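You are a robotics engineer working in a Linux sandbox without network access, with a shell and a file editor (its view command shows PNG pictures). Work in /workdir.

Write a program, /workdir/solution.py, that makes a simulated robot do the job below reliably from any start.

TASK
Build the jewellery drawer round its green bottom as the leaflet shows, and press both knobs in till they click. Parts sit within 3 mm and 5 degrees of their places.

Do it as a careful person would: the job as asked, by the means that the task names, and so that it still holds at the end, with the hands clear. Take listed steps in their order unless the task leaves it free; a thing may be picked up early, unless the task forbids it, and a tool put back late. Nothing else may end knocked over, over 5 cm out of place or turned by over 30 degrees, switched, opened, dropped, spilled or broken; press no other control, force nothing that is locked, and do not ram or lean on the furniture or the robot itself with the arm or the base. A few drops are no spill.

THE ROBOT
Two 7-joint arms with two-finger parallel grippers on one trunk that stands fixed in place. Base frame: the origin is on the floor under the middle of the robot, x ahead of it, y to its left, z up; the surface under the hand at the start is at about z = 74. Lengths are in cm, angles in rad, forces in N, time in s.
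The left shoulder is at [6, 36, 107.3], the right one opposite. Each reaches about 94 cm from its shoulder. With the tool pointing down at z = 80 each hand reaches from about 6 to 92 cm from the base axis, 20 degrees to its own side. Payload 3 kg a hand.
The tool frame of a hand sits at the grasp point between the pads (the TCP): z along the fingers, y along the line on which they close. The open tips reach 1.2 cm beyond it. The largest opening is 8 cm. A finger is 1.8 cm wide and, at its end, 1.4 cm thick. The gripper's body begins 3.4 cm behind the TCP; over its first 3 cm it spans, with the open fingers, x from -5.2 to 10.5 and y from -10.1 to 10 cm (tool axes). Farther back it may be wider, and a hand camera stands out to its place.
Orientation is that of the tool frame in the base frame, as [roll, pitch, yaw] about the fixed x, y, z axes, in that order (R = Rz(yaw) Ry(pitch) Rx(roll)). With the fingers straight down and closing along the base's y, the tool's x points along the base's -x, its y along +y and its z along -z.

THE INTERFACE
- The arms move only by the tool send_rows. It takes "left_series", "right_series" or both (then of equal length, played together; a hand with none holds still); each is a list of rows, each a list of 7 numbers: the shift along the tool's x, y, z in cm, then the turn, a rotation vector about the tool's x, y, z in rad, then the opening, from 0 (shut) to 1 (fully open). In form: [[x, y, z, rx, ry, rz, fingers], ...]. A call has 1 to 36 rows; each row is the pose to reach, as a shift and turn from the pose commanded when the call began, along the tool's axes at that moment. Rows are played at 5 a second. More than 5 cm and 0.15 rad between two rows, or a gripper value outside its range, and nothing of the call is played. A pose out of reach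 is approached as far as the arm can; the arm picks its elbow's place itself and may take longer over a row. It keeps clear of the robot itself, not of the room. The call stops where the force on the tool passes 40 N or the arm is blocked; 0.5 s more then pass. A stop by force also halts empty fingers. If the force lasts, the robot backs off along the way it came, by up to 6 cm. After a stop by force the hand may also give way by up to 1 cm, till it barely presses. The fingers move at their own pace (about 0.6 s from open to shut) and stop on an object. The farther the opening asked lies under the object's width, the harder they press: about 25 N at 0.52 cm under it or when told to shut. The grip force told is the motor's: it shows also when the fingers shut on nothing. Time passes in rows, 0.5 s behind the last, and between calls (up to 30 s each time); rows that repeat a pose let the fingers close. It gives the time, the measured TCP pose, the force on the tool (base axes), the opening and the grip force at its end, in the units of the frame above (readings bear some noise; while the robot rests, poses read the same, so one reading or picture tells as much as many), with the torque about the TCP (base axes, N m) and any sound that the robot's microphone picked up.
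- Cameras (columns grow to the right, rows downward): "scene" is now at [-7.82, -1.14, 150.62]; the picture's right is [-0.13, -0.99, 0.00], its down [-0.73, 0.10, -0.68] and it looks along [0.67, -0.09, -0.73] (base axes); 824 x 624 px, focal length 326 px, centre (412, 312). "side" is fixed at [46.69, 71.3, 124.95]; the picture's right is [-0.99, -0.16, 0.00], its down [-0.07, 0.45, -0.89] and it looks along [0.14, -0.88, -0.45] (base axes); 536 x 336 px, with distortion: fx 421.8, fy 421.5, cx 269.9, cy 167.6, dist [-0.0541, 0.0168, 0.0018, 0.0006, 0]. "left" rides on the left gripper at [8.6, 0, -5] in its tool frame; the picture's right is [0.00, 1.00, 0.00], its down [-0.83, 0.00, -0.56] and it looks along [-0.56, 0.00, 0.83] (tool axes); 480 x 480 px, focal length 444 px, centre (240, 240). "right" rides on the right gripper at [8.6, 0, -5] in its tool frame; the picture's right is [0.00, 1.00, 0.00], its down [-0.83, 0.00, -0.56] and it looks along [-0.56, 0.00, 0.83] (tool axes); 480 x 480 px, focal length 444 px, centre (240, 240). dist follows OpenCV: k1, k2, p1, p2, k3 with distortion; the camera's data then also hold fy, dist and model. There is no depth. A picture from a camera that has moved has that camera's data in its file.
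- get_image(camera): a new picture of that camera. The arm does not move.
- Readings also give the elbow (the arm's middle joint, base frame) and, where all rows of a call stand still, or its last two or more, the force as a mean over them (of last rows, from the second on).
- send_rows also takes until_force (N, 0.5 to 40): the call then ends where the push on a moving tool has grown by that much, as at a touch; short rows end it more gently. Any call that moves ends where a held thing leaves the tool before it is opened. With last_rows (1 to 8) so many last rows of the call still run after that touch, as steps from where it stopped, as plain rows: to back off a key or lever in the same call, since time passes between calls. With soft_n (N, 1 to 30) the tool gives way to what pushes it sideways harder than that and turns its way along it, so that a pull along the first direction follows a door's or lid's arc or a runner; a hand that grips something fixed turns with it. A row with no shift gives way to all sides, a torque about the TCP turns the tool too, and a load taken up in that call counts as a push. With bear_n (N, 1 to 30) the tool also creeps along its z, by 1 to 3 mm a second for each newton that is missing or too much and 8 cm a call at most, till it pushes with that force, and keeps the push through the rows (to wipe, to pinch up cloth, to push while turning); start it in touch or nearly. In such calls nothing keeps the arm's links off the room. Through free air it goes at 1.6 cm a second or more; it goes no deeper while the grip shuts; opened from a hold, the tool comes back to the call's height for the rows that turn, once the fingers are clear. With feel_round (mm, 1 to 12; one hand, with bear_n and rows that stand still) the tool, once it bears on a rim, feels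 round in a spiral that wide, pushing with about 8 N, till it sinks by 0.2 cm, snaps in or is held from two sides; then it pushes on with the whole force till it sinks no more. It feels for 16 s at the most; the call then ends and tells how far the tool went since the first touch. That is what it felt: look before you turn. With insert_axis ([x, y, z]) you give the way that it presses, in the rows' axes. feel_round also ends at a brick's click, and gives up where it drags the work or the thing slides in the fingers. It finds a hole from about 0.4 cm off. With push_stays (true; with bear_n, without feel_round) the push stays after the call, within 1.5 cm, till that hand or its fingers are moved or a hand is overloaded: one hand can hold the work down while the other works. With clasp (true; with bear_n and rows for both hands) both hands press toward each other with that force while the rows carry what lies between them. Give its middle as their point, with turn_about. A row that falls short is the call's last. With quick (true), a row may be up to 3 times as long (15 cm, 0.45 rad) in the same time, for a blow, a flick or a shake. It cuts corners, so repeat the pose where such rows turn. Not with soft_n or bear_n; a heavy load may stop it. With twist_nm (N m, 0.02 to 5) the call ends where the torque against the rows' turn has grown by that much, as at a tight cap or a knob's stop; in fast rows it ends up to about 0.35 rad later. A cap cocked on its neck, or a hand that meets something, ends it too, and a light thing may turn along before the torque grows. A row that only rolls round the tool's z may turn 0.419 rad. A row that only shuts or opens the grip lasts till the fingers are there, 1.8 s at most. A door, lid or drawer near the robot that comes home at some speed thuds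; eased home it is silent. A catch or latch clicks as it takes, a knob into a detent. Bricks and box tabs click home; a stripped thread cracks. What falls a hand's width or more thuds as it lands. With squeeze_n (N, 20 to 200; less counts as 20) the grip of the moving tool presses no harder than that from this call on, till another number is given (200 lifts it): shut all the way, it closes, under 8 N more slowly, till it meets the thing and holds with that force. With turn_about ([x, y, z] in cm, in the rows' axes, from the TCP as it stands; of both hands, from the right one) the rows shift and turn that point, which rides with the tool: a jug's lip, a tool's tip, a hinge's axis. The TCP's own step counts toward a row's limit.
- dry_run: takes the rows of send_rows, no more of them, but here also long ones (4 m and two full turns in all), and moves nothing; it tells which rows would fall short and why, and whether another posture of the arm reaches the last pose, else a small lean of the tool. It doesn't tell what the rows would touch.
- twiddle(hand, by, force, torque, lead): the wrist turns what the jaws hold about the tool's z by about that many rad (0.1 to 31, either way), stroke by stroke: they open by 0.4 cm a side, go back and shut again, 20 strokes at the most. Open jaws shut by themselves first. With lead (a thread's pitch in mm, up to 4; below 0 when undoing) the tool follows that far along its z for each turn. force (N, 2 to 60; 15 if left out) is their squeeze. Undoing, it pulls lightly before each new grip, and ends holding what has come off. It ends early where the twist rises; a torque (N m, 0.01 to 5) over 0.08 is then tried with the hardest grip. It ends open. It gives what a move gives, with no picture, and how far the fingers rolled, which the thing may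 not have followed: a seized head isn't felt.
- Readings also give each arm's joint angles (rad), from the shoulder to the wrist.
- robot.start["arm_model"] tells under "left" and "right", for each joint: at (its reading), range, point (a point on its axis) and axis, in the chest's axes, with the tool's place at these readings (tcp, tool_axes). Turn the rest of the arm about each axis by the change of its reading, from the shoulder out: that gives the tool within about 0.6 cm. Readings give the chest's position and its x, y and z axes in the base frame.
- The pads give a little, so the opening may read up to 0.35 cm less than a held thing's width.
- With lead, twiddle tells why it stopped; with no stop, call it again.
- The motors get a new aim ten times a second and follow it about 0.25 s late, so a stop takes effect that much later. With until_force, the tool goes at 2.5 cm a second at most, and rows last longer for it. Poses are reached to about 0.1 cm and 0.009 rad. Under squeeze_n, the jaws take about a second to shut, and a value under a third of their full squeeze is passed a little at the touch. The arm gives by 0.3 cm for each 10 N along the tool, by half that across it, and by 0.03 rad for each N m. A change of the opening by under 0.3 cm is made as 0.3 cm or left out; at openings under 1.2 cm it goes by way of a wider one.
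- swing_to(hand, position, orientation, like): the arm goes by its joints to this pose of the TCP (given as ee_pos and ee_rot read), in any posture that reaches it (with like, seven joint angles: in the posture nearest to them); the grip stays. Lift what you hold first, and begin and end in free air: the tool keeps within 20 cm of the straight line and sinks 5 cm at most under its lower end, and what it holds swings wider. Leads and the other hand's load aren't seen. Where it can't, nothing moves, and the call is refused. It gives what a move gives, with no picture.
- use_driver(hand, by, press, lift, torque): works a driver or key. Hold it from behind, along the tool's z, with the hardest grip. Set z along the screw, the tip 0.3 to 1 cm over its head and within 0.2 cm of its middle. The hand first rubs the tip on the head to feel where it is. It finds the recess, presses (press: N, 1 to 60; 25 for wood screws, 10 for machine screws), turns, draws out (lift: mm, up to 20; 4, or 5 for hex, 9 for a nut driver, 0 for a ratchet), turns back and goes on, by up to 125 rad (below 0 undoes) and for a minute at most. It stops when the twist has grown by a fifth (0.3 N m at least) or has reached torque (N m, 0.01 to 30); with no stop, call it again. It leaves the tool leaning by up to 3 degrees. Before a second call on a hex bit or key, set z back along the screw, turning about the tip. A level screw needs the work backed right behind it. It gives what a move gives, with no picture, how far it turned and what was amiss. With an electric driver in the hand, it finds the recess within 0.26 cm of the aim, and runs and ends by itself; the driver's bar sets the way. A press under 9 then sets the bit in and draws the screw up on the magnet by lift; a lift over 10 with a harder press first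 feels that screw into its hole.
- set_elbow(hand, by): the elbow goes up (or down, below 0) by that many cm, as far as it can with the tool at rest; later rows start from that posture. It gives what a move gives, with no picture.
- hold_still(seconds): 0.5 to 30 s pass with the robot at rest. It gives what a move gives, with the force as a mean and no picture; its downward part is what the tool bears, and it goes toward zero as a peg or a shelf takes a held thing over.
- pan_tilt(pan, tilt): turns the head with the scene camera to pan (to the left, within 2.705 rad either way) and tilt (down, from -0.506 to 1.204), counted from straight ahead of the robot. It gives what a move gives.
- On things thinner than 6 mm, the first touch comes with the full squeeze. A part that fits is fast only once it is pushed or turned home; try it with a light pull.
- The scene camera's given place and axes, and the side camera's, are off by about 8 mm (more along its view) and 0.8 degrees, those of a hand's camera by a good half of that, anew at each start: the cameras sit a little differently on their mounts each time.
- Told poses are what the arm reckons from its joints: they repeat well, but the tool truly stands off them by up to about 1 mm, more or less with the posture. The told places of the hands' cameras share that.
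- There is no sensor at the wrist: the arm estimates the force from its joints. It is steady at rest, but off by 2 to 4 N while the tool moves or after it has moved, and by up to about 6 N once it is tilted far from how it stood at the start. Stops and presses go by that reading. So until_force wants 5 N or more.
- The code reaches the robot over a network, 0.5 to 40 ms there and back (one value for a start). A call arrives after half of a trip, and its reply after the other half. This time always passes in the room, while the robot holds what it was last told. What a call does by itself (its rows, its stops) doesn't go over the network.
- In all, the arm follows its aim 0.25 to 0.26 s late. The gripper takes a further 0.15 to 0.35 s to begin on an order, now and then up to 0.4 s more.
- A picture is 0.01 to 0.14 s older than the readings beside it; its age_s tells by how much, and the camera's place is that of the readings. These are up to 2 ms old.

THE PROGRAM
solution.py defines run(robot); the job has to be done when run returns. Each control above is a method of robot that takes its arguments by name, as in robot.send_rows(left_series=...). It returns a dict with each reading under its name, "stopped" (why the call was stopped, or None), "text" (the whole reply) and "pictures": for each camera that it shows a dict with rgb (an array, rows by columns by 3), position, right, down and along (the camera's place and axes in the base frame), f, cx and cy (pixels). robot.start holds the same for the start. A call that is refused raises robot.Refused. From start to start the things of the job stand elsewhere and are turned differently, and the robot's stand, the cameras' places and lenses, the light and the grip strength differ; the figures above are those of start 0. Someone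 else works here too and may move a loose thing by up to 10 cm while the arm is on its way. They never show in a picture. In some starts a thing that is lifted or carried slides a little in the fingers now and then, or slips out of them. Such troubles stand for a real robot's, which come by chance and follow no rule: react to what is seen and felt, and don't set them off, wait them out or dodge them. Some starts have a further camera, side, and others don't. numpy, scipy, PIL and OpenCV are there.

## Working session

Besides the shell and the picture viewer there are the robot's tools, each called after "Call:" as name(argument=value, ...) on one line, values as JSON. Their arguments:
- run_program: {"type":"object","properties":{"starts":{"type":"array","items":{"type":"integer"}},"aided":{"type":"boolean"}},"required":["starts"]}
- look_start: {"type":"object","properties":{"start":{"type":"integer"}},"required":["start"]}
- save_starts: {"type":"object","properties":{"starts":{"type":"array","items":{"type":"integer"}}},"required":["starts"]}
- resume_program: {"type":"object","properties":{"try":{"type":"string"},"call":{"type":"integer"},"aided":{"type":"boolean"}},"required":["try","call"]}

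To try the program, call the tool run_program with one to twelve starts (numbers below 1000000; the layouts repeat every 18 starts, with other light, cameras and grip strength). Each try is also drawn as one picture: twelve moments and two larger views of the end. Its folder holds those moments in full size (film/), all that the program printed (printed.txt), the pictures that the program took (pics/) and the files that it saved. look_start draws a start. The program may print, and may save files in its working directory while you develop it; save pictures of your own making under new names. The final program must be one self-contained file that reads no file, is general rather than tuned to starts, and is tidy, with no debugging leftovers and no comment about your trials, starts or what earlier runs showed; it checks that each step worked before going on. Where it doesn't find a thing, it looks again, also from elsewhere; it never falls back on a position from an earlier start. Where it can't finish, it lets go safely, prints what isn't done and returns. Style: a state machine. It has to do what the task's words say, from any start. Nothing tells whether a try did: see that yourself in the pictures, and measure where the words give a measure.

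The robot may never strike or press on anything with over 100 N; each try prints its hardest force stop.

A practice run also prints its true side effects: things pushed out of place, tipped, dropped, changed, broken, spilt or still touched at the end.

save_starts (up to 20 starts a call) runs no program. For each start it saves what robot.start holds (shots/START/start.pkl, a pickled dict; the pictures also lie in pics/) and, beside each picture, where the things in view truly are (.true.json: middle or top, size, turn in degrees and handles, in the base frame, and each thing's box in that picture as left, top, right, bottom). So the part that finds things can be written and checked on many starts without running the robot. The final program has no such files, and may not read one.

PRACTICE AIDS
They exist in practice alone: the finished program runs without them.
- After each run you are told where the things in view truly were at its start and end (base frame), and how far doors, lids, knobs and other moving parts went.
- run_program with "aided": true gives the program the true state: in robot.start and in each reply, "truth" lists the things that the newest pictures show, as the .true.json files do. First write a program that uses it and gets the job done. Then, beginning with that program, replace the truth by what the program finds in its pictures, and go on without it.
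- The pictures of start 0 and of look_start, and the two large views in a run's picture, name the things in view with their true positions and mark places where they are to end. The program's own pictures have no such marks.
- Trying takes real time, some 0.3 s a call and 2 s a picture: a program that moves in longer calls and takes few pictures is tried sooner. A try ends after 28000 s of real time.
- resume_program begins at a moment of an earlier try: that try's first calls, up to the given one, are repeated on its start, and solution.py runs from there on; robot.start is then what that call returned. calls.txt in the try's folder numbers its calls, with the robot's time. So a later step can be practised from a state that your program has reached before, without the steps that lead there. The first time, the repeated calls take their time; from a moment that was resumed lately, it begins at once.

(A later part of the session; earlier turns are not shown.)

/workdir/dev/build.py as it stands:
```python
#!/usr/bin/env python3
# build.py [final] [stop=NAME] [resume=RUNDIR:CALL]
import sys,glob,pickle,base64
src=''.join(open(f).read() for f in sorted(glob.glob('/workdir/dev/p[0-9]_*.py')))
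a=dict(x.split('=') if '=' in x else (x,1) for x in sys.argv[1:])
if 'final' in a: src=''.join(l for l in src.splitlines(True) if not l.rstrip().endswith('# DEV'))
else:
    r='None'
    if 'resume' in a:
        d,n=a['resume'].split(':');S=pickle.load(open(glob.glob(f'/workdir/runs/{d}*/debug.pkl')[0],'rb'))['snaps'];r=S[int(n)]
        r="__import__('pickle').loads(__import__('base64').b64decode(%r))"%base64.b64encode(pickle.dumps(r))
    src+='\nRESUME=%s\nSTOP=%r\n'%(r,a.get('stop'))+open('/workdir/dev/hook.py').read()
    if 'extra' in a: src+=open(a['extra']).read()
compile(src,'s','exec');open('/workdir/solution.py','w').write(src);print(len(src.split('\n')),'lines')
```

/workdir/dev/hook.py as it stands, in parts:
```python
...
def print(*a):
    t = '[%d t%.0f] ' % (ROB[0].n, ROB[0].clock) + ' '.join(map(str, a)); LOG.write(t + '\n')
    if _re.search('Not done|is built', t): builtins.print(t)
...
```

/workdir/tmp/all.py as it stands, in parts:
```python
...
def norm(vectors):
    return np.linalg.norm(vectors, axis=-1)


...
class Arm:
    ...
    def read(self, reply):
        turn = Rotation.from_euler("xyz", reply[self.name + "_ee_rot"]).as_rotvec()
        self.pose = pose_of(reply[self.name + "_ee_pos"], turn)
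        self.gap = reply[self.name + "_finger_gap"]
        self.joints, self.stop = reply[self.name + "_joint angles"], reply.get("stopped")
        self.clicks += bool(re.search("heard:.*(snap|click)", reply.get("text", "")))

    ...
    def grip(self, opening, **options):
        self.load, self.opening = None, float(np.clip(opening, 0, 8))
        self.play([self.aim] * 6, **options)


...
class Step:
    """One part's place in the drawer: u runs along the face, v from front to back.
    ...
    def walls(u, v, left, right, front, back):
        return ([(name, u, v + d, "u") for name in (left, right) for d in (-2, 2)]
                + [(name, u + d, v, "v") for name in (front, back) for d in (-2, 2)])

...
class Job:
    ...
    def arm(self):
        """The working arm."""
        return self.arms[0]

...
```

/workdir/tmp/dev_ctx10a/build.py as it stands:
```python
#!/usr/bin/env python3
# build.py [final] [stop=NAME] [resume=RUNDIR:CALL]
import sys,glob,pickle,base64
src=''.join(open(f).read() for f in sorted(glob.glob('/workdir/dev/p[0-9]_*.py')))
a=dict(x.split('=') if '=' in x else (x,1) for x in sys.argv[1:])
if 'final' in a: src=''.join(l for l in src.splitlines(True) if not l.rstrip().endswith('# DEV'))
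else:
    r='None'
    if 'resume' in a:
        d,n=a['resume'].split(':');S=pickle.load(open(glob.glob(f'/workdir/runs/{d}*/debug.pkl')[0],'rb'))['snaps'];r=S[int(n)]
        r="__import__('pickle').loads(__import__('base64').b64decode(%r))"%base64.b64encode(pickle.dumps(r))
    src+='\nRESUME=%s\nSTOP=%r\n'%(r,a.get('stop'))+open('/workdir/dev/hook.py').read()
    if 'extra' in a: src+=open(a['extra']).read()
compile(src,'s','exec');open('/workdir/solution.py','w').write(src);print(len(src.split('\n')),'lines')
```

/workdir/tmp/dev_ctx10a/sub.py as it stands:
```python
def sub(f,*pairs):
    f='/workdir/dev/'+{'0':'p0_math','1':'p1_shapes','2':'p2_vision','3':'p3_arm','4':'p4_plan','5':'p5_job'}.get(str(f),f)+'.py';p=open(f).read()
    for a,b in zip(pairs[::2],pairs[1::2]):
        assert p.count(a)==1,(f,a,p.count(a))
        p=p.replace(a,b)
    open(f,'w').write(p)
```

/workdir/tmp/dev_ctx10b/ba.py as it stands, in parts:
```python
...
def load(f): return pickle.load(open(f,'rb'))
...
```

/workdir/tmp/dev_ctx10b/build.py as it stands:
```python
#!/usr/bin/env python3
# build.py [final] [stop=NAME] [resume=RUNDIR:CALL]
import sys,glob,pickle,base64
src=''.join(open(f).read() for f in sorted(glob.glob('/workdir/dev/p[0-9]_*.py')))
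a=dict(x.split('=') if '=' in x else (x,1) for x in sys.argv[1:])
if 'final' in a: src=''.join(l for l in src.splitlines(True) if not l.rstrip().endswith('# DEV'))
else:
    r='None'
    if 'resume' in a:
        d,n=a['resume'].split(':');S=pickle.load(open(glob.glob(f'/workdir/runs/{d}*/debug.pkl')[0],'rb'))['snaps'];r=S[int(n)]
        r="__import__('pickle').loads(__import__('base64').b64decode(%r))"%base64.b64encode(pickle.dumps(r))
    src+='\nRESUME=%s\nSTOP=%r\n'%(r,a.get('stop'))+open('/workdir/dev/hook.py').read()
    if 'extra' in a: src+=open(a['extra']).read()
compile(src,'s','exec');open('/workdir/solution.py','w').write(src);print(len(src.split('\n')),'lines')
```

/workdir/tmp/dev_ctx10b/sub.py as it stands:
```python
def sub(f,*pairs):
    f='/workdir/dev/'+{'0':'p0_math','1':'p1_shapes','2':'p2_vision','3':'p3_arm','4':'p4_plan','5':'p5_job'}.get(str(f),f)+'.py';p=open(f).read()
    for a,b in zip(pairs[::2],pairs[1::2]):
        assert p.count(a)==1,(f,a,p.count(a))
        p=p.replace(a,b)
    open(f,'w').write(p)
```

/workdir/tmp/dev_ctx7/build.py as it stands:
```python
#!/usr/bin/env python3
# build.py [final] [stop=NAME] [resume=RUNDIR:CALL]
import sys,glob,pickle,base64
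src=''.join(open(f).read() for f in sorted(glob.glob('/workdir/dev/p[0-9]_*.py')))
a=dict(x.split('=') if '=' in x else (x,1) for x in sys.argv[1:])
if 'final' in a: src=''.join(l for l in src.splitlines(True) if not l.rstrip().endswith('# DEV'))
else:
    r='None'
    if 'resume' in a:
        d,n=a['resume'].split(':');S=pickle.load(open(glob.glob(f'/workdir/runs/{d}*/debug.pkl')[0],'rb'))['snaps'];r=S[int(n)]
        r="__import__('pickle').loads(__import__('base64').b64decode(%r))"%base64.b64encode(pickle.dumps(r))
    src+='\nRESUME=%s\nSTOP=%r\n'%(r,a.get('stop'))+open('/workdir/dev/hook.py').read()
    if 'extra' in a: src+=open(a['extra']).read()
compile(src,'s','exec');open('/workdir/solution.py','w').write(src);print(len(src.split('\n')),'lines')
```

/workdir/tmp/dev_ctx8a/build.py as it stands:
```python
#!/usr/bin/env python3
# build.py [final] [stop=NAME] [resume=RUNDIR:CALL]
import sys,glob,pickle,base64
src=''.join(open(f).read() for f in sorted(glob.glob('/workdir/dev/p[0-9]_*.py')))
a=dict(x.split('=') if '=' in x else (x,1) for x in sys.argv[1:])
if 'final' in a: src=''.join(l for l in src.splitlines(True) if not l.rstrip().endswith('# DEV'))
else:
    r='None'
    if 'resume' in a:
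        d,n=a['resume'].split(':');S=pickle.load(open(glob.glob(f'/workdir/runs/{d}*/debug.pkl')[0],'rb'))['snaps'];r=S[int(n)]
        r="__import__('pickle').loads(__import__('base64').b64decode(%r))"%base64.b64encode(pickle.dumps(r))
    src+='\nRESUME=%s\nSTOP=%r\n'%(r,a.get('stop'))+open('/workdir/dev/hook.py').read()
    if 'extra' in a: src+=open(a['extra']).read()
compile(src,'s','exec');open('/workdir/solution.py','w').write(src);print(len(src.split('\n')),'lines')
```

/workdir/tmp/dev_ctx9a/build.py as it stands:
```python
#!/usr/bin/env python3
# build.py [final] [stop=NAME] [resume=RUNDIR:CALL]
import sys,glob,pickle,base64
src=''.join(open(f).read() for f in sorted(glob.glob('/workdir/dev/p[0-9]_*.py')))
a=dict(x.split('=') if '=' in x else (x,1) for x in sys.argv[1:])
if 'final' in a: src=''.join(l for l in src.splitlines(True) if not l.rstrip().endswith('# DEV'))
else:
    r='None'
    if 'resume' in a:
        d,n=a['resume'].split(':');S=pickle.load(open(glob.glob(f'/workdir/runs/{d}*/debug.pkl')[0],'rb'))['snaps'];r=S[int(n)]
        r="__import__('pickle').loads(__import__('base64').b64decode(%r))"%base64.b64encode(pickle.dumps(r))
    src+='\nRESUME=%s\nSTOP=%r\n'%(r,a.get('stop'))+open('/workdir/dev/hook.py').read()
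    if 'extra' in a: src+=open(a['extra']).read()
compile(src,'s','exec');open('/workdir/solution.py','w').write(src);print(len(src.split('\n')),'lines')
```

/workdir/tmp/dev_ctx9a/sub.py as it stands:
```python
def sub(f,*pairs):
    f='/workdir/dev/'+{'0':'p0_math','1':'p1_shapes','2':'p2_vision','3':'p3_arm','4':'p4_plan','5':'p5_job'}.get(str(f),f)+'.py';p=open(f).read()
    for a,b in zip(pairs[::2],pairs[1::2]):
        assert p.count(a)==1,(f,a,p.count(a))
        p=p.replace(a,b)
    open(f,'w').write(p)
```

View /workdir/tmp/a.png

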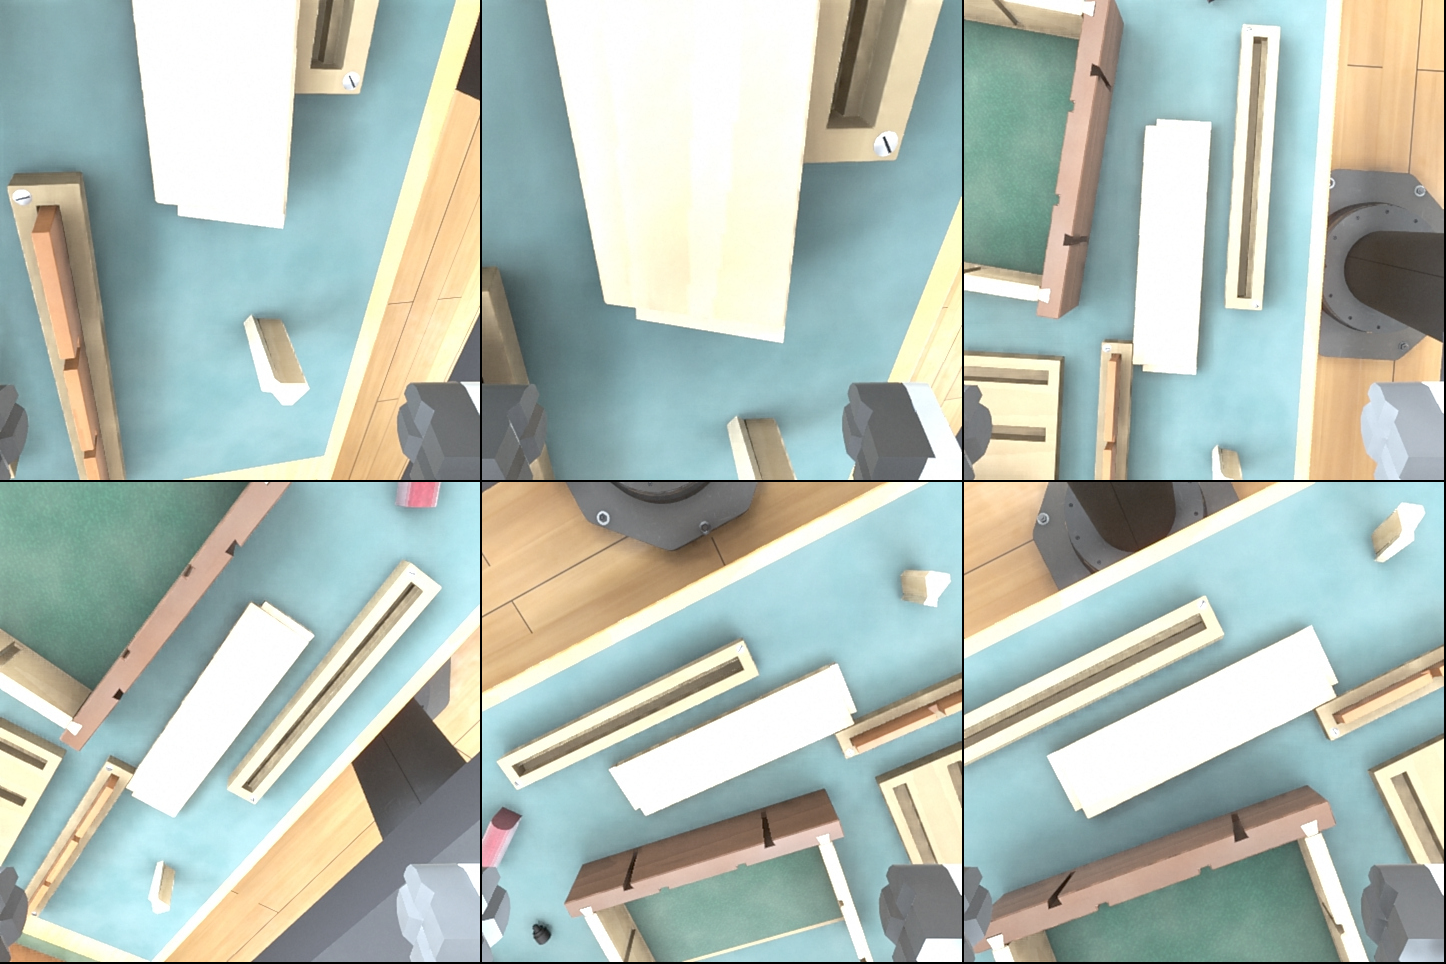

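```bash
cd /workdir && export OMP_NUM_THREADS=1 OPENBLAS_NUM_THREADS=1 && cat > tmp/e.py <<'E'
import sys;sys.path.insert(0,'/workdir/dev')
from sub import sub
sub(5,"""            gap = arm.gap
            arm.grip(grip.opening)
""","""            gap = arm.gap
            arm.grip(min(gap + 1.2, grip.opening))
""")
E
python3 tmp/e.py && timeout 550 python3 tmp/t9.py 0 19 2>&1 | tail -8; python3 dev/build.py resume=031_start102:659
```

```text
0 5s SITE [-7. 11.] -21->-88 (4) Lface Lleft s Rright Rend Rlong d Lshort Lshort Rroll Rroll Rroll R*pillow47s Rpillow Rcover26 Rcover R+knob49 Rknob R+knob29 Rknob Rpull Lpull
19 6s R*cover SITE [-2. -4.] -92->-90 (1) Rface Lleft s Lright Lend Llong d Lshort Lshort Lroll Rroll Rroll Rpillow Rcover Rcover R+knob23 Rknob R*knob14 R+knob37 Rknob Lpull L*pull Lpull
2656 lines
```

Call:
resume_program(try="031_start102", call=659, aided=true)

```text
start 102: the program ran to its end; ended at 1236 s after 290 calls; force stops 0; side effects: none; picture: runs/033_start102/film.png
truly, at the start (base frame, cm): lined drawer bottom middle [69.1, 6.2, 74.2], turned -89.0 degrees; drawer face middle [52.0, 0.4, 76.5], turned -86.0 degrees; drawer end middle [46.2, 3.0, 76.8], turned -90.0 degrees; drawer side middle [68.3, 24.5, 76.8], turned -90.0 degrees; short divider middle [68.3, 33.0, 75.6], turned -90.0 degrees; drawer side middle [68.3, 20.0, 76.8], turned -90.0 degrees; short divider middle [68.3, 28.8, 75.6], turned -90.0 degrees; long divider middle [55.8, 27.5, 75.6], turned -90.0 degrees; ring roll middle [52.5, -14.2, 75.4], turned -5.0 degrees; ring roll middle [44.0, -22.8, 75.4], turned 121.0 degrees; ring roll middle [70.4, -11.4, 75.4], turned -103.0 degrees; watch pillow middle [44.6, -13.8, 75.8],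 turned -175.0 degrees; small cover middle [52.9, -22.6, 74.5], turned 23.0 degrees; drawer pull middle [41.5, 32.8, 76.1], turned -19.0 degrees; small cover middle [53.4, -34.1, 74.5], turned 141.0 degrees; drawer pull middle [56.2, 13.6, 76.1], turned -30.0 degrees
truly, at the end (base frame, cm): lined drawer bottom middle [64.3, 2.7, 74.2], turned -90.0 degrees; drawer face middle [57.6, 2.6, 76.5], turned -90.0 degrees; drawer end middle [70.8, 2.7, 76.5], turned -90.0 degrees; drawer side middle [65.0, 12.4, 76.5], turned -90.0 degrees; short divider middle [64.4, -0.6, 75.7], turned -90.0 degrees; drawer side middle [65.1, -7.2, 76.5], turned -90.0 degrees; short divider middle [64.4, 5.8, 75.7], turned -90.0 degrees; long divider middle [64.4, 2.6, 75.7], turned -90.0 degrees; ring roll middle [61.2, 9.0, 75.9], turned 90.0 degrees; ring roll middle [59.3, 9.0, 75.9], turned 90.0 degrees; ring roll middle [63.0, 9.1, 75.9], turned -89.0 degrees; watch pillow middle [61.3, -3.8, 76.3], turned 90.0 degrees; small cover middle [61.2, 2.7, 76.9], turned 90.0 degrees; drawer pull middle [56.3, -3.3, 76.9], turned -90.0 degrees; small cover middle [67.4, 2.7, 76.9], turned 90.0 degrees; drawer pull middle [56.2, 8.4, 76.9], turned -90.0 degrees
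[949 t1236] The drawer is built and both knobs have clicked.
```

```bash
cd /workdir && export OMP_NUM_THREADS=1 OPENBLAS_NUM_THREADS=1 && ls runs | tail -4 && python3 dev/score.py 033 | cut -c1-260 && grep -n "min(gap + 1.2" dev/p5_job.py
```

```text
031_start96
031_start99
032_start5013
033_start102
033_start102 15 parts seen, worst 0.20 drawer pull tilt 2 yaw 1 snaps 2
    [719 t928] the knob is caught 0.53 cm over its seat
    [748 t970] the knob is caught 0.48 cm over its seat
      FLAW front knob: off [-0.08 -0.19 -0.  ] turned 0.000 support 0.73 free 0.77 rise 0.05 proud None
    [840 t1085] the knob is caught 0.52 cm over its seat
    [847 t1091] the knob is caught 0.47 cm over its seat
      FLAW back knob: off [-0.2  -0.09 -0.  ] turned 0.009 support 0.67 free 0.68 rise 0.07 proud None
    [949 t1236] The drawer is built and both knobs have clicked.
    [949 t1236] calls 949 cpu 12
    FLIP x 5
499:            arm.grip(min(gap + 1.2, grip.opening))
```

```bash
cd /workdir && export OMP_NUM_THREADS=1 OPENBLAS_NUM_THREADS=1 && python3 dev/build.py resume=031_start5013:226
```

```text
2656 lines
```

Call:
resume_program(try="031_start5013", call=226, aided=true)

```text
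start 5013: the program ran to its end; ended at 1388 s after 836 calls; force stops 2, the hardest at 40 N; side effects: none; picture: runs/034_start5013/film.png
truly, at the start (base frame, cm): lined drawer bottom middle [55.0, -12.6, 74.2], turned -97.0 degrees; drawer face middle [42.6, -8.4, 76.5], turned -87.0 degrees; drawer end middle [36.2, -12.0, 76.8], turned -90.0 degrees; drawer side middle [58.3, 9.5, 76.8], turned -90.0 degrees; short divider middle [58.3, 18.0, 75.6], turned -90.0 degrees; drawer side middle [58.3, 5.0, 76.8], turned -90.0 degrees; short divider middle [58.3, 13.8, 75.6], turned -90.0 degrees; long divider middle [45.8, 12.5, 75.6], turned -90.0 degrees; ring roll middle [41.1, -48.9, 75.4], turned 80.0 degrees; ring roll middle [41.1, -27.6, 75.4], turned -56.0 degrees; ring roll middle [57.3, -34.2, 75.4], turned -145.0 degrees; watch pillow middle [73.1, -37.2, 75.8], turned 163.0 degrees; small cover middle [34.9, -36.3, 74.5], turned 83.0 degrees; drawer pull middle [52.2, 23.2, 76.1], turned -111.0 degrees; small cover middle [43.5, -40.4, 74.5], turned -91.0 degrees; drawer pull middle [36.8, 11.0, 76.1], turned -125.0 degrees
truly, at the end (base frame, cm): lined drawer bottom middle [55.7, -12.8, 74.2], turned -96.0 degrees; drawer face middle [48.9, -12.1, 76.5], turned -96.0 degrees; drawer end middle [62.0, -13.4, 76.5], turned -96.0 degrees; drawer side middle [57.3, -3.0, 76.5], turned -96.0 degrees; short divider middle [55.4, -15.9, 75.7], turned -96.0 degrees; drawer side middle [55.3, -22.6, 76.5], turned -96.0 degrees; short divider middle [56.0, -9.5, 75.7], turned -96.0 degrees; long divider middle [55.7, -12.7, 75.7], turned -96.0 degrees; ring roll middle [51.3, -5.8, 75.9], turned 85.0 degrees; ring roll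 middle [55.1, -6.2, 75.9], turned -96.0 degrees; ring roll middle [53.2, -6.0, 75.9], turned -95.0 degrees; watch pillow middle [51.9, -18.8, 76.3], turned 84.0 degrees; small cover middle [58.7, -13.1, 76.9], turned 84.0 degrees; drawer pull middle [46.9, -17.7, 76.9], turned -96.0 degrees; small cover middle [52.4, -12.3, 76.9], turned -96.0 degrees; drawer pull middle [48.1, -6.2, 76.9], turned -96.0 degrees
[1062 t1388] The drawer is built and both knobs have clicked.
```

```bash
cd /workdir && export OMP_NUM_THREADS=1 OPENBLAS_NUM_THREADS=1 && python3 dev/score.py 034 | cut -c1-260; grep -n "passed its limit" runs/034_start5013/*.txt | cut -c1-260 | head
```

```text
034_start5013 15 parts seen, worst 0.28 small cover tilt 2 yaw 1 snaps 2
    [239 t330] the end has moved 0.52 cm in the fingers
    [239 t330] approach: the end has to be gripped anew
    [274 t376] the end has moved 0.22 cm in the fingers
    [274 t376] approach: the end has to be gripped anew
    [398 t536] the long divider has moved 0.25 cm in the fingers
      FLAW right divider: off [ 0.08 -0.01 -0.  ] turned -0.001 support 0.83 free 0.96 rise -0.05 proud None
      FLAW middle roll: off [ 0.05 -0.15 -0.  ] turned 0.001 support 0.62 free 0.79 rise 0.23 proud None
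    [585 t767] the roll has moved 0.20 cm in the fingers
    [613 t801] approach: the pillow has slipped out of the fingers
    [631 t818] found the pillow at [ 69.5 -34.   75.8]
      FLAW pillow: off [-0.17 -0.06 -0.  ] turned -0.003 support 0.66 free 0.66 rise 0.02 proud None
    [914 t1193] approach: the pull has slipped out of the fingers
    [922 t1202] search: the right arm did not get there: out of reach
    [964 t1249] found the pull at [52.3 23.3 76.1]
    [1062 t1388] The drawer is built and both knobs have clicked.
    [1062 t1388] calls 1062 cpu 51
runs/034_start5013/log.txt:61:  #243 t337 r n15 until=6 p[ 36.23 -12.08  78.7 ] F[ 0. -1.  0.] gap0.94 stopped in row 14: the force on the tool passed its limit at 40 N (the readings are from after the stop) 
```

```bash
cd /workdir && export OMP_NUM_THREADS=1 OPENBLAS_NUM_THREADS=1 && cat dev/score.py; grep -n "FLAW front cover\|FLAW face\|FLAW long\|FLAW front knob" runs/034_start5013/log.txt | tail -22 | cut -c1-200; sed -n 52,70p runs/034_start5013/log.txt | cut -c1-240; grep -n "limit" runs/034_start5013/printed.txt runs/034_start5013/calls.txt | head -5 | cut -c1-300
```

```text
import sys,glob,pickle,re,numpy as np
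def score(d):
    D=pickle.load(open(d+'/debug.pkl','rb'));L=open(d+'/log.txt').read()
    last={}
    for n in sorted(D['views']):
        T=D['views'][n]['truth']
        if sum(t['name'] in('drawer side','drawer face','drawer end','lined drawer bottom') for t in T)>=4: last=T
    out=''
    if last:
        b=[t for t in last if t['name']=='lined drawer bottom'][0];a=np.radians(b['yaw']);a=a if np.sin(a)<0 else a+np.pi
        R=np.array([[np.cos(a),np.sin(a),0],[-np.sin(a),np.cos(a),0],[0,0,1]])
        P={'drawer face':[(0,-6.7,2.5)],'drawer end':[(0,6.4,2.5)],'drawer side':[(-9.8,.7,2.5),(9.8,.7,2.5)],'long divider':[(0,0,1.75)],'short divider':[(-3.2,0,1.75),(3.2,0,1.75)],'ring roll':[(-6.4,v,1.85) for v in(-1.25,-3.1,-4.95)],'watch pillow':[(6.4,-3.1,2.3)],'small cover':[(0,-3.1,2.9),(0,3.1,2.9)],'drawer pull':[(-5.8,-8,2.9),(5.8,-8,2.9)],'ebony knob':[(0,-3.1,3.75),(0,3.1,3.75)]}
        E=[]
        for t in last:
            if t['name'] in P:
                p=R@(np.array(t['centre'])-[*b['centre'][:2],74]);e=min(np.linalg.norm(p-q) for q in P[t['name']]);dy=(t['yaw']-b['yaw']+90)%180-90
                E.append((e,t['name'],t['tilt'],0 if 'knob' in t['name'] else dy))
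        out='%d parts seen, worst %.2f %s tilt %d yaw %d'%(len(E),*max(E)[:2],max(e[2] for e in E),max(abs(e[3]) for e in E))
    print(d.split('/')[-1],out,'snaps',L.count('heard: snap'))
    for l in L.split('\n'):
        m=re.search(r'FLAW (.*): off \[(.*)\] turned (.*) support (.*) free (.*) rise (.*) proud',l)
        if m:
            if max(map(abs,map(float,m[2].split())))<.17 and float(m[4])>.45 and float(m[5])-float(m[4])<.12: continue
            print('   ',l[:170])
        elif l.startswith('['): print('   ',l[:170])
        elif 'Error' in l or 'File "' in l or 'REFUSED' in l: print('   ',l[:170])
    if ' FLIP' in L: print('    FLIP x',L.count(' FLIP'))
for p in sys.argv[1:]:
    for d in sorted(glob.glob(f'/workdir/runs/{p}*/debug.pkl')): score(d[:-10])
82:  FLAW face: off [ 0.01  0.03 -0.  ] turned -0.002 support 0.69 free 0.70 rise 0.03 proud None
229:  FLAW face: off [-0.01  0.02 -0.  ] turned -0.002 support 0.71 free 0.71 rise 0.00 proud None
302:  FLAW face: off [ 0.01  0.02 -0.  ] turned -0.005 support 0.71 free 0.73 rise 0.03 proud None
422:  FLAW long divider: off [-0.06  0.02 -0.  ] turned 0.008 support 0.78 free 0.74 rise -0.01 proud None
1181:  FLAW front cover: off [-0.07 -0.04 -0.  ] turned -0.004 support 0.85 free 0.84 rise -0.01 proud None
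1323:  FLAW front knob: off [-0.1  -0.09 -0.  ] turned 0.003 support 0.76 free 0.76 rise -0.05 proud None
  fit40 end [239] sup 0.42/0.13 n 54 [-0.04 -0.48 -0.37] [ 0.003 -0.    -0.   ]
  fit41 end [239] sup 0.00/0.00 n 4 [0. 0. 0.] [0. 0. 0.]
[239 t330] the end has moved 0.52 cm in the fingers
[239 t330] approach: the end has to be gripped anew
== put_back #239 
== set_down #239 
  fit42 end [240] sup 0.86/0.61 n 56 [-0.  0. -0.] [ 0.    -0.    -0.002]
  #241 t332 r n9  p[ 36.3  -12.11  85.43] F[-0. -2. -0.] gap0.94  
  #242 t334 r n6  p[ 36.29 -12.09  81.01] F[-0. -3.  2.] gap0.94  
  #243 t337 r n15 until=6 p[ 36.23 -12.08  78.7 ] F[ 0. -1.  0.] gap0.94 stopped in row 14: the force on the tool passed its limit at 40 N (the readings are from after the stop) 
== let_go #243 
  #244 t340 r n6  p[ 36.22 -12.09  78.7 ] F[ 0. -1.  1.] gap1.96  
  #245 t341 r n5  p[ 36.25 -12.03  81.16] F[ 1. -1. -1.] gap1.96  
  #248 t342 r n2  p[ 36.25 -12.06  83.75] F[ 2. -2. -1.] gap1.96  
  #249 t344 r n7  p[36.44 -9.   98.81] F[ 2. -3.  1.] gap8.01  
  #251 t346 r n8  p[ 39.82 -17.82  97.91] F[ 0. -0.  0.] gap8.01  
  fit43 end [250, 252] sup 0.70/0.67 n 395 [-0.03  0.09 -0.02] [ 0. -0. -0.]
  fit44 end [250, 252] sup 0.70/0.67 n 395 [-0.03  0.09 -0.02] [ 0. -0. -0.]
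== plan #252 
```

```bash
cd /workdir && export OMP_NUM_THREADS=1 OPENBLAS_NUM_THREADS=1 && cat > tmp/s1.py <<'E'
import sys,glob,pickle,re,numpy as np,collections
P={'drawer face':[(0,-6.7,2.5)],'drawer end':[(0,6.4,2.5)],'drawer side':[(-9.8,.7,2.5),(9.8,.7,2.5)],'long divider':[(0,0,1.75)],'short divider':[(-3.2,0,1.75),(3.2,0,1.75)],'ring roll':[(-6.4,v,1.85) for v in(-1.25,-3.1,-4.95)],'watch pillow':[(6.4,-3.1,2.3)],'small cover':[(0,-3.1,2.9),(0,3.1,2.9)],'drawer pull':[(-5.8,-8,2.9),(5.8,-8,2.9)]}
S=collections.defaultdict(list);W=[]
for d in sorted(glob.glob('/workdir/runs/0*/debug.pkl')):
    r=int(d.split('/')[-2][:3])
    if r<int(sys.argv[1]): continue
    L=open(d[:-9]+'log.txt').read()
    if 'The drawer is built' not in L: continue
    D=pickle.load(open(d,'rb'));last=None
    for n in sorted(D['views']):
        T=D['views'][n]['truth']
        if T and sum(t['name'] in('drawer side','drawer face','drawer end','lined drawer bottom') for t in T)>=4: last=T
    if not last: continue
    b=[t for t in last if t['name']=='lined drawer bottom'][0];a=np.radians(b['yaw']);a=a if np.sin(a)<0 else a+np.pi
    R=np.array([[np.cos(a),np.sin(a),0],[-np.sin(a),np.cos(a),0],[0,0,1]])
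    w=[]
    for t in last:
        if t['name'] in P:
            p=R@(np.array(t['centre'])-[*b['centre'][:2],74]);k=np.argmin([np.linalg.norm(p-q) for q in P[t['name']]]);e=p-P[t['name']][k]
            S[t['name'],k].append(e);w.append((round(float(np.linalg.norm(e)),2),t['name'],int(k)))
    W.append((max(w),d.split('/')[-2]))
for k in sorted(S):
    e=np.array(S[k]);print(k,len(e),'mean',e.mean(0).round(2),'sd',e.std(0).round(2),'max',np.linalg.norm(e,axis=1).max().round(2))
for w in sorted(W)[::-1][:12]: print(w)
print(len(W))
E
python3 tmp/s1.py 23
```

```text
('drawer end', np.int64(0)) 53 mean [-0.06  0.09  0.  ] sd [0.08 0.06 0.  ] max 0.46
('drawer face', np.int64(0)) 53 mean [-0.02  0.02  0.  ] sd [0.06 0.05 0.  ] max 0.19
('drawer pull', np.int64(0)) 53 mean [-0.02 -0.04  0.  ] sd [0.06 0.06 0.  ] max 0.25
('drawer pull', np.int64(1)) 53 mean [-0.02 -0.05  0.  ] sd [0.07 0.06 0.  ] max 0.24
('drawer side', np.int64(0)) 53 mean [-0.04  0.09  0.  ] sd [0.06 0.07 0.  ] max 0.27
('drawer side', np.int64(1)) 53 mean [0.01 0.06 0.  ] sd [0.06 0.07 0.  ] max 0.28
('long divider', np.int64(0)) 53 mean [-0.06  0.09 -0.05] sd [0.06 0.06 0.02] max 0.23
('ring roll', np.int64(0)) 53 mean [-0.06  0.07  0.05] sd [0.05 0.07 0.  ] max 0.24
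('ring roll', np.int64(1)) 53 mean [-0.06  0.08  0.05] sd [0.05 0.08 0.  ] max 0.26
('ring roll', np.int64(2)) 53 mean [-0.06  0.06  0.05] sd [0.06 0.07 0.  ] max 0.26
('short divider', np.int64(0)) 53 mean [-0.06  0.11 -0.05] sd [0.06 0.07 0.  ] max 0.27
('short divider', np.int64(1)) 53 mean [-0.04  0.1  -0.05] sd [0.06 0.06 0.  ] max 0.28
('small cover', np.int64(0)) 53 mean [-0.06  0.05  0.  ] sd [0.07 0.09 0.  ] max 0.28
('small cover', np.int64(1)) 53 mean [-0.08  0.08  0.  ] sd [0.09 0.08 0.  ] max 0.28
('watch pillow', np.int64(0)) 53 mean [ 0.01 -0.   -0.  ] sd [0.07 0.06 0.  ] max 0.18
((0.46, 'drawer end', 0), '027_start88')
((0.28, 'small cover', 1), '023_start57')
((0.28, 'small cover', 0), '034_start5013')
((0.27, 'small cover', 1), '026_start81')
((0.26, 'ring roll', 2), '026_start74')
((0.26, 'ring roll', 2), '025_start59')
((0.25, 'small cover', 1), '025_start65')
((0.24, 'small cover', 1), '026_start77')
((0.24, 'small cover', 0), '023_start50')
((0.24, 'short divider', 1), '023_start51')
((0.24, 'short divider', 1), '023_start49')
((0.24, 'short divider', 0), '027_start85')
53
```

```bash
cd /workdir && sed -n 1,235p dev/p1_shapes.py
```

```text
# ----------------------------------------------------------------------------------------- shapes

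COLOURS = {  # ranges of redness, blueness and brightness, of surfaces that face upward
    "mat": ((-0.06, 0.06), (-0.03, 0.04), (-0.8, 0.5)),
    "green": ((-0.2, 0.05), (-0.22, -0.11), (-0.8, 0.05)),
    "wood": ((0.2, 0.43), (-0.27, -0.08), (0.54, 1.2)),
    "tan": ((0.35, 0.44), (-0.3, -0.23), (0.25, 0.55)),
    "brown": ((0.48, 0.62), (-0.25, -0.12), (-0.35, 0.2)),
    "orange": ((0.56, 0.71), (-0.44, -0.3), (-0.05, 0.42)),
    "red": ((0.6, 1.3), (0.0, 0.18), (-0.7, 0.35)),
    "white": ((0.18, 0.36), (-0.1, 0.04), (0.0, 1.1)),
    "black": ((0.1, 0.5), (-0.18, 0.15), (-3.0, -0.75)),
}
TINTS = {  # the same, of surfaces in any light
    "green": ((-0.2, 0.1), (-0.25, -0.05), (-4, 2)),
    "wood": ((0.15, 0.52), (-0.33, -0.07), (-4, 2)),
    "tan": ((0.3, 0.52), (-0.36, -0.12), (-4, 2)),
    "brown": ((0.45, 0.7), (-0.34, -0.07), (-4, 0.6)),
    "orange": ((0.57, 0.8), (-0.52, -0.18), (-4, 2)),
    "red": ((0.4, 1.3), (-0.02, 0.2), (-4, 2)),
    "white": ((-1, 1), (-1, 1), (-4, 2)),
    "black": ((0.05, 0.5), (-0.25, 0.1), (-4, -0.4)),
}


class Hull:
    """A convex solid."""

    def __init__(self, corners):
        self.corners = np.array(corners, float)
        planes = ConvexHull(self.corners).equations
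        planes = planes[np.unique(planes.round(4) + 0.0, axis=0, return_index=True)[1]]
        self.normals, self.limits = planes[:, :3], -planes[:, 3]

    def distance(self, points):
        """How far points lie outside (roughly so off the edges); below zero they are inside."""
        return (points @ self.normals.T - self.limits).max(-1)

    def span(self, points, ways, grow=0.0):
        """Where the lines points + t * ways enter and leave the solid."""
        rate = ways @ self.normals.T
        rate = np.where(np.abs(rate) < 1e-9, 1e-9, rate)
        meet = (self.limits + grow - points @ self.normals.T) / rate
        return np.where(rate < 0, meet, -np.inf).max(-1), np.where(rate > 0, meet, np.inf).min(-1)

    def moved(self, pose):
        return Hull(carry(pose, self.corners))


def box(x, y, z):
    """A block; each extent is a (low, high) pair or a half width."""
    return Hull(list(itertools.product(*[e if np.ndim(e) else (-e, e) for e in (x, y, z)])))


def loft(*sections):
    """The solid through level outlines, each given as (points, height)."""
    return Hull([(x, y, height) for outline, height in sections for x, y in outline])


def region(outline):
    """A part of the table with all that lies above and below it."""
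    return loft((outline, 0), (outline, 2 * TABLE))


def ring(radius, half_x=0.0, half_y=0.0):
    """A circle, or a rectangle with round corners."""
    angles = (np.arange(16) + 0.5) * np.pi / 8
    return [(radius * np.cos(a) + half_x * np.sign(np.cos(a)),
             radius * np.sin(a) + half_y * np.sign(np.sin(a))) for a in angles]


def turned(*profile):
    """A round solid through (diameter, height) pairs."""
    return loft(*[(ring(0.505 * diameter), height) for diameter, height in profile])


def dovetail(neck, wide, depth, low=0.8, high=5.0):
    """A tapered dovetail with its neck at y = 0, widening toward +y."""
    def outline(less):
        return [(s * (w - less) / 2, y) for s in (-1, 1)
                for w, y in ((neck - (wide - neck) * 0.04 / depth, -0.04), (wide, depth))]
    return loft((outline(0.22), low), (outline(0.0), high))


def facing(hull, x, y, angle):
    return hull.moved(shift(x, y) @ spin(Z, angle))


class Shape:
    """Convex solids less convex cuts; painted names the solids that have the colour, if not all."""

    def __init__(self, solids, cuts=(), colour="wood", bevel=0.0, painted=None):
        self.solids, self.cuts, self.colour, self.bevel = list(solids), list(cuts), colour, bevel
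        self.painted = painted or self.solids
        self.corners = np.vstack([solid.corners for solid in self.solids])
        self.low, self.high = self.corners.min(0), self.corners.max(0)
        self.middle, self.size = (self.low + self.high) / 2, self.high - self.low
        self.bounds = box(*zip(self.low, self.high))

    def distance(self, points):
        return np.min([solid.distance(points) for solid in self.solids], axis=0)

    def contains(self, points):
        inside = self.distance(points) < 0
        for cut in self.cuts:
            inside &= cut.distance(points) > 0
        return inside

    def hides(self, points, eye):
        """Which of the points cannot be seen from the eye through this shape."""
        ways = unit(eye - points)
        enter, leave = self.bounds.span(points, ways)
        near = np.flatnonzero((leave > enter) & (leave > 0) & (enter < norm(eye - points)))
        hidden = np.zeros(len(points), bool)
        if len(near):
            hollows = [cut.span(points[near], ways[near], 0.01) for cut in self.cuts]
            for solid in self.solids:
                enter, leave = solid.span(points[near], ways[near], -0.005)
                enter = np.maximum(enter, 0.0)
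                struck = leave - enter > 0.03
                for start, end in hollows:
                    struck &= (start > enter) | (end < leave)
                hidden[near] |= struck
        return hidden

    def skin(self):
        """Points spread over the bounding block."""
        return wire([self.bounds], 0.7)

    def filling(self):
        """Points spread through the inside."""
        points = np.random.default_rng(0).uniform(self.low, self.high, (400, 3))
        return points[self.contains(points)]

    def centroid(self):
        points = np.random.default_rng(0).uniform(self.low, self.high, (20000, 3))
        return points[self.contains(points)].mean(0)

    def edges(self):
        """Rows of [point, tangent, normals of its two faces, their widths lost to a bevel]."""
        faces = [(normal, limit, hull) for hull in self.solids + self.cuts
                 for normal, limit in zip(hull.normals, hull.limits)]
        quarters = np.array([(-1, -1), (-1, 1), (1, -1), (1, 1)])
        spacing = np.clip(self.size.max() / 30, 0.12, 0.35)
        rows = []
        for (first, limit1, hull1), (second, limit2, hull2) in itertools.combinations(faces, 2):
            if abs(first @ second) > 0.998:
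                continue
            tangent = unit(np.cross(first, second))
            dual = np.linalg.inv([first, second, tangent])
            origin = dual @ [limit1, limit2, 0]
            starts, ends = zip(*[hull.span(origin, tangent, 1e-4) for hull in (hull1, hull2)])
            length = min(ends) - max(starts)
            if length < 0.1:
                continue
            count = int(max(np.ceil(length / spacing), min(4, length / 0.09)))
            points = origin + np.outer(max(starts) + length * (np.arange(count) + 0.5) / count, tangent)
            filled = self.contains(points[:, None] + 0.008 * unit(quarters @ dual.T[:2]))
            for point, fill in zip(points, filled):
                if fill.sum() in (1, 3):
                    ridge = fill.sum() == 1
                    signs = -quarters[fill.argmax()] if ridge else quarters[fill.argmin()]
                    normals = [signs[0] * first, signs[1] * second]
                    bevel = self.bevel * (hull1 is hull2 is self.solids[0])
                    rows.append([point, tangent, *normals, *np.multiply(normals, bevel)])
        return np.array(rows)

    def tints(self):
        """For each edge, the lowest and highest hues that the surface beside it may have."""
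        painted = np.min([solid.distance(self.edges[:, 0]) for solid in self.painted], axis=0) < 0.01
        return np.where(painted[:, None], np.ravel(TINTS[self.colour], "F"), np.ravel(TINTS["wood"], "F"))


def make_face():
    cuts = [box(9.7, (0.4, 1), (-1, 0.55))]
    for side in (-1, 1):
        cuts += [facing(dovetail(0.66, 0.98, 0.72, high=5.02), 9.8 * side, 0.8, np.pi),
                 facing(dovetail(0.64, 0.88, 0.52, high=5.02), 5.8 * side, -0.8, 0)]
        cuts += [facing(cut, 3.2 * side, 0.8, np.pi) for cut in GROOVE]
    return Shape([box(11.3, 0.8, (0, 5))], cuts, "brown", 0.08)


def make_side(inward):
    turn = inward * np.pi / 2
    cuts = [box((0.1 * inward, inward), (-7.0, 5.62), (-1, 0.55)),
            facing(dovetail(0.64, 0.88, 0.52, high=5.02), 0.5 * inward, 5.7, turn)]
    cuts += [facing(cut, 0.5 * inward, -0.7, turn) for cut in GROOVE]
    tail = facing(dovetail(0.6, 0.96, 0.75), 0, -6.55, np.pi)
    return Shape([box(0.5, (-6.55, 7.3), (0, 5)), tail], cuts, "wood", 0.06)


def make_end():
    cuts = [box(9.3, (-1, -0.1), (-1, 0.55))]
    cuts += [facing(cut, u, -0.5, 0) for u in (-3.2, 3.2) for cut in GROOVE]
    tails = [facing(dovetail(0.6, 0.86, 0.55), 9.25 * side, 0, -side * np.pi / 2) for side in (-1, 1)]
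    return Shape([box(9.25, 0.5, (0, 5))] + tails, cuts, "wood", 0.06)


def make_roll():
    arch = [(0.9 * np.cos(a), 1.8 + 0.9 * np.sin(a)) for a in np.linspace(0, np.pi, 9)]
    section = arch + [(-0.9, 0), (0.9, 0)]
    return Shape([Hull([(x, y, z) for x in (-2.85, 2.85) for y, z in section])], colour="red")


def make_pillow():
    rounded = [(ring(0.7 * np.cos(a), 0.6, 1.75), 2.95 + 0.7 * np.sin(a)) for a in (0, 0.45, 0.9, 1.35)]
    cushion = loft((ring(0.7, 0.6, 1.75), 0.3), *rounded)
    return Shape([cushion, box(2.85, 2.75, (0, 0.4))], colour="red", painted=[cushion])


def make_bottom():
    felt = box(9.25, 5.85, (0.4, 0.52))
    return Shape([felt, box(9.65, 6.25, (0, 0.5))], colour="green", painted=[felt])


def make_leaflet():
    def prism(*section):
        return Hull([(x, y, z) for x in (-21.2, 21.2) for y, z in section])
    return Shape([prism((0, 0), (15.2, 26.4), (26, 0))], colour="white",
                 painted=[prism((0, 0), (4, 7), (4, 0))])


def make_pull():
    outline = [(side * x, y) for side in (-1, 1) for x, y in ((0.6, -1), (0.8, -0.6), (0.3, 0.5))]
    tail = facing(dovetail(0.6, 0.84, 0.5, low=0, high=4.2), 0, 0.5, 0)
    return Shape([loft((outline, 0), (outline, 4.2)), tail])


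def make_fingers(gap, tip=0.65):
    """The fingers in the tool frame, two solids each; tip is half the width of their ends."""
```

```bash
cd /workdir && export OMP_NUM_THREADS=1 OPENBLAS_NUM_THREADS=1 && grep -n '"cover"' dev/p1_shapes.py && cat > tmp/e.py <<'E'
import sys;sys.path.insert(0,'/workdir/dev')
from sub import sub
sub(4,"""    steps = [Step("face", "face", (0, -6.7, 0), mates, 1.0, dodge=[(0.05, 0, 0), (0.6, 0, -0.25)], outward=(0, -1))]
    for (name, s), guide in zip(sides, ("face", "left side")):
""","""    dodge = [(0.05, 0.02, -0.03), (0.6, 0.02, -0.25)]
    steps = [Step("face", "face", (0, -6.7, 0), mates, 1.0, dodge=dodge, outward=(0, -1))]
    for (name, s), guide, splay in zip(sides, ("face", "left side"), (-0.06, 0.09)):
""","splay=0.08 * s, snug","splay=splay, snug",
"""        mates = walls(0, 3.1 * s, "left divider", "right divider", wall, "long divider")
""","""        mates = walls(0, 3.1 * s, "left divider", "right divider", wall, "long divider")
        mates.append(("bottom", 0, 3.1 * s, "uv"))
""")
E
python3 tmp/e.py && python3 dev/build.py
```

```text
278:    "cover": Shape([box(3.3, 2.75, (0.6, 1.0)), box(2.825, 2.725, (0, 0.7))], [turned((0.65, -1), (0.65, 2))]),
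286:LIKE_TURNED = {"bottom": 2, "long divider": 2, "short divider": 2, "roll": 2, "pillow": 2, "cover": 2, "knob": 8}
2658 lines
```

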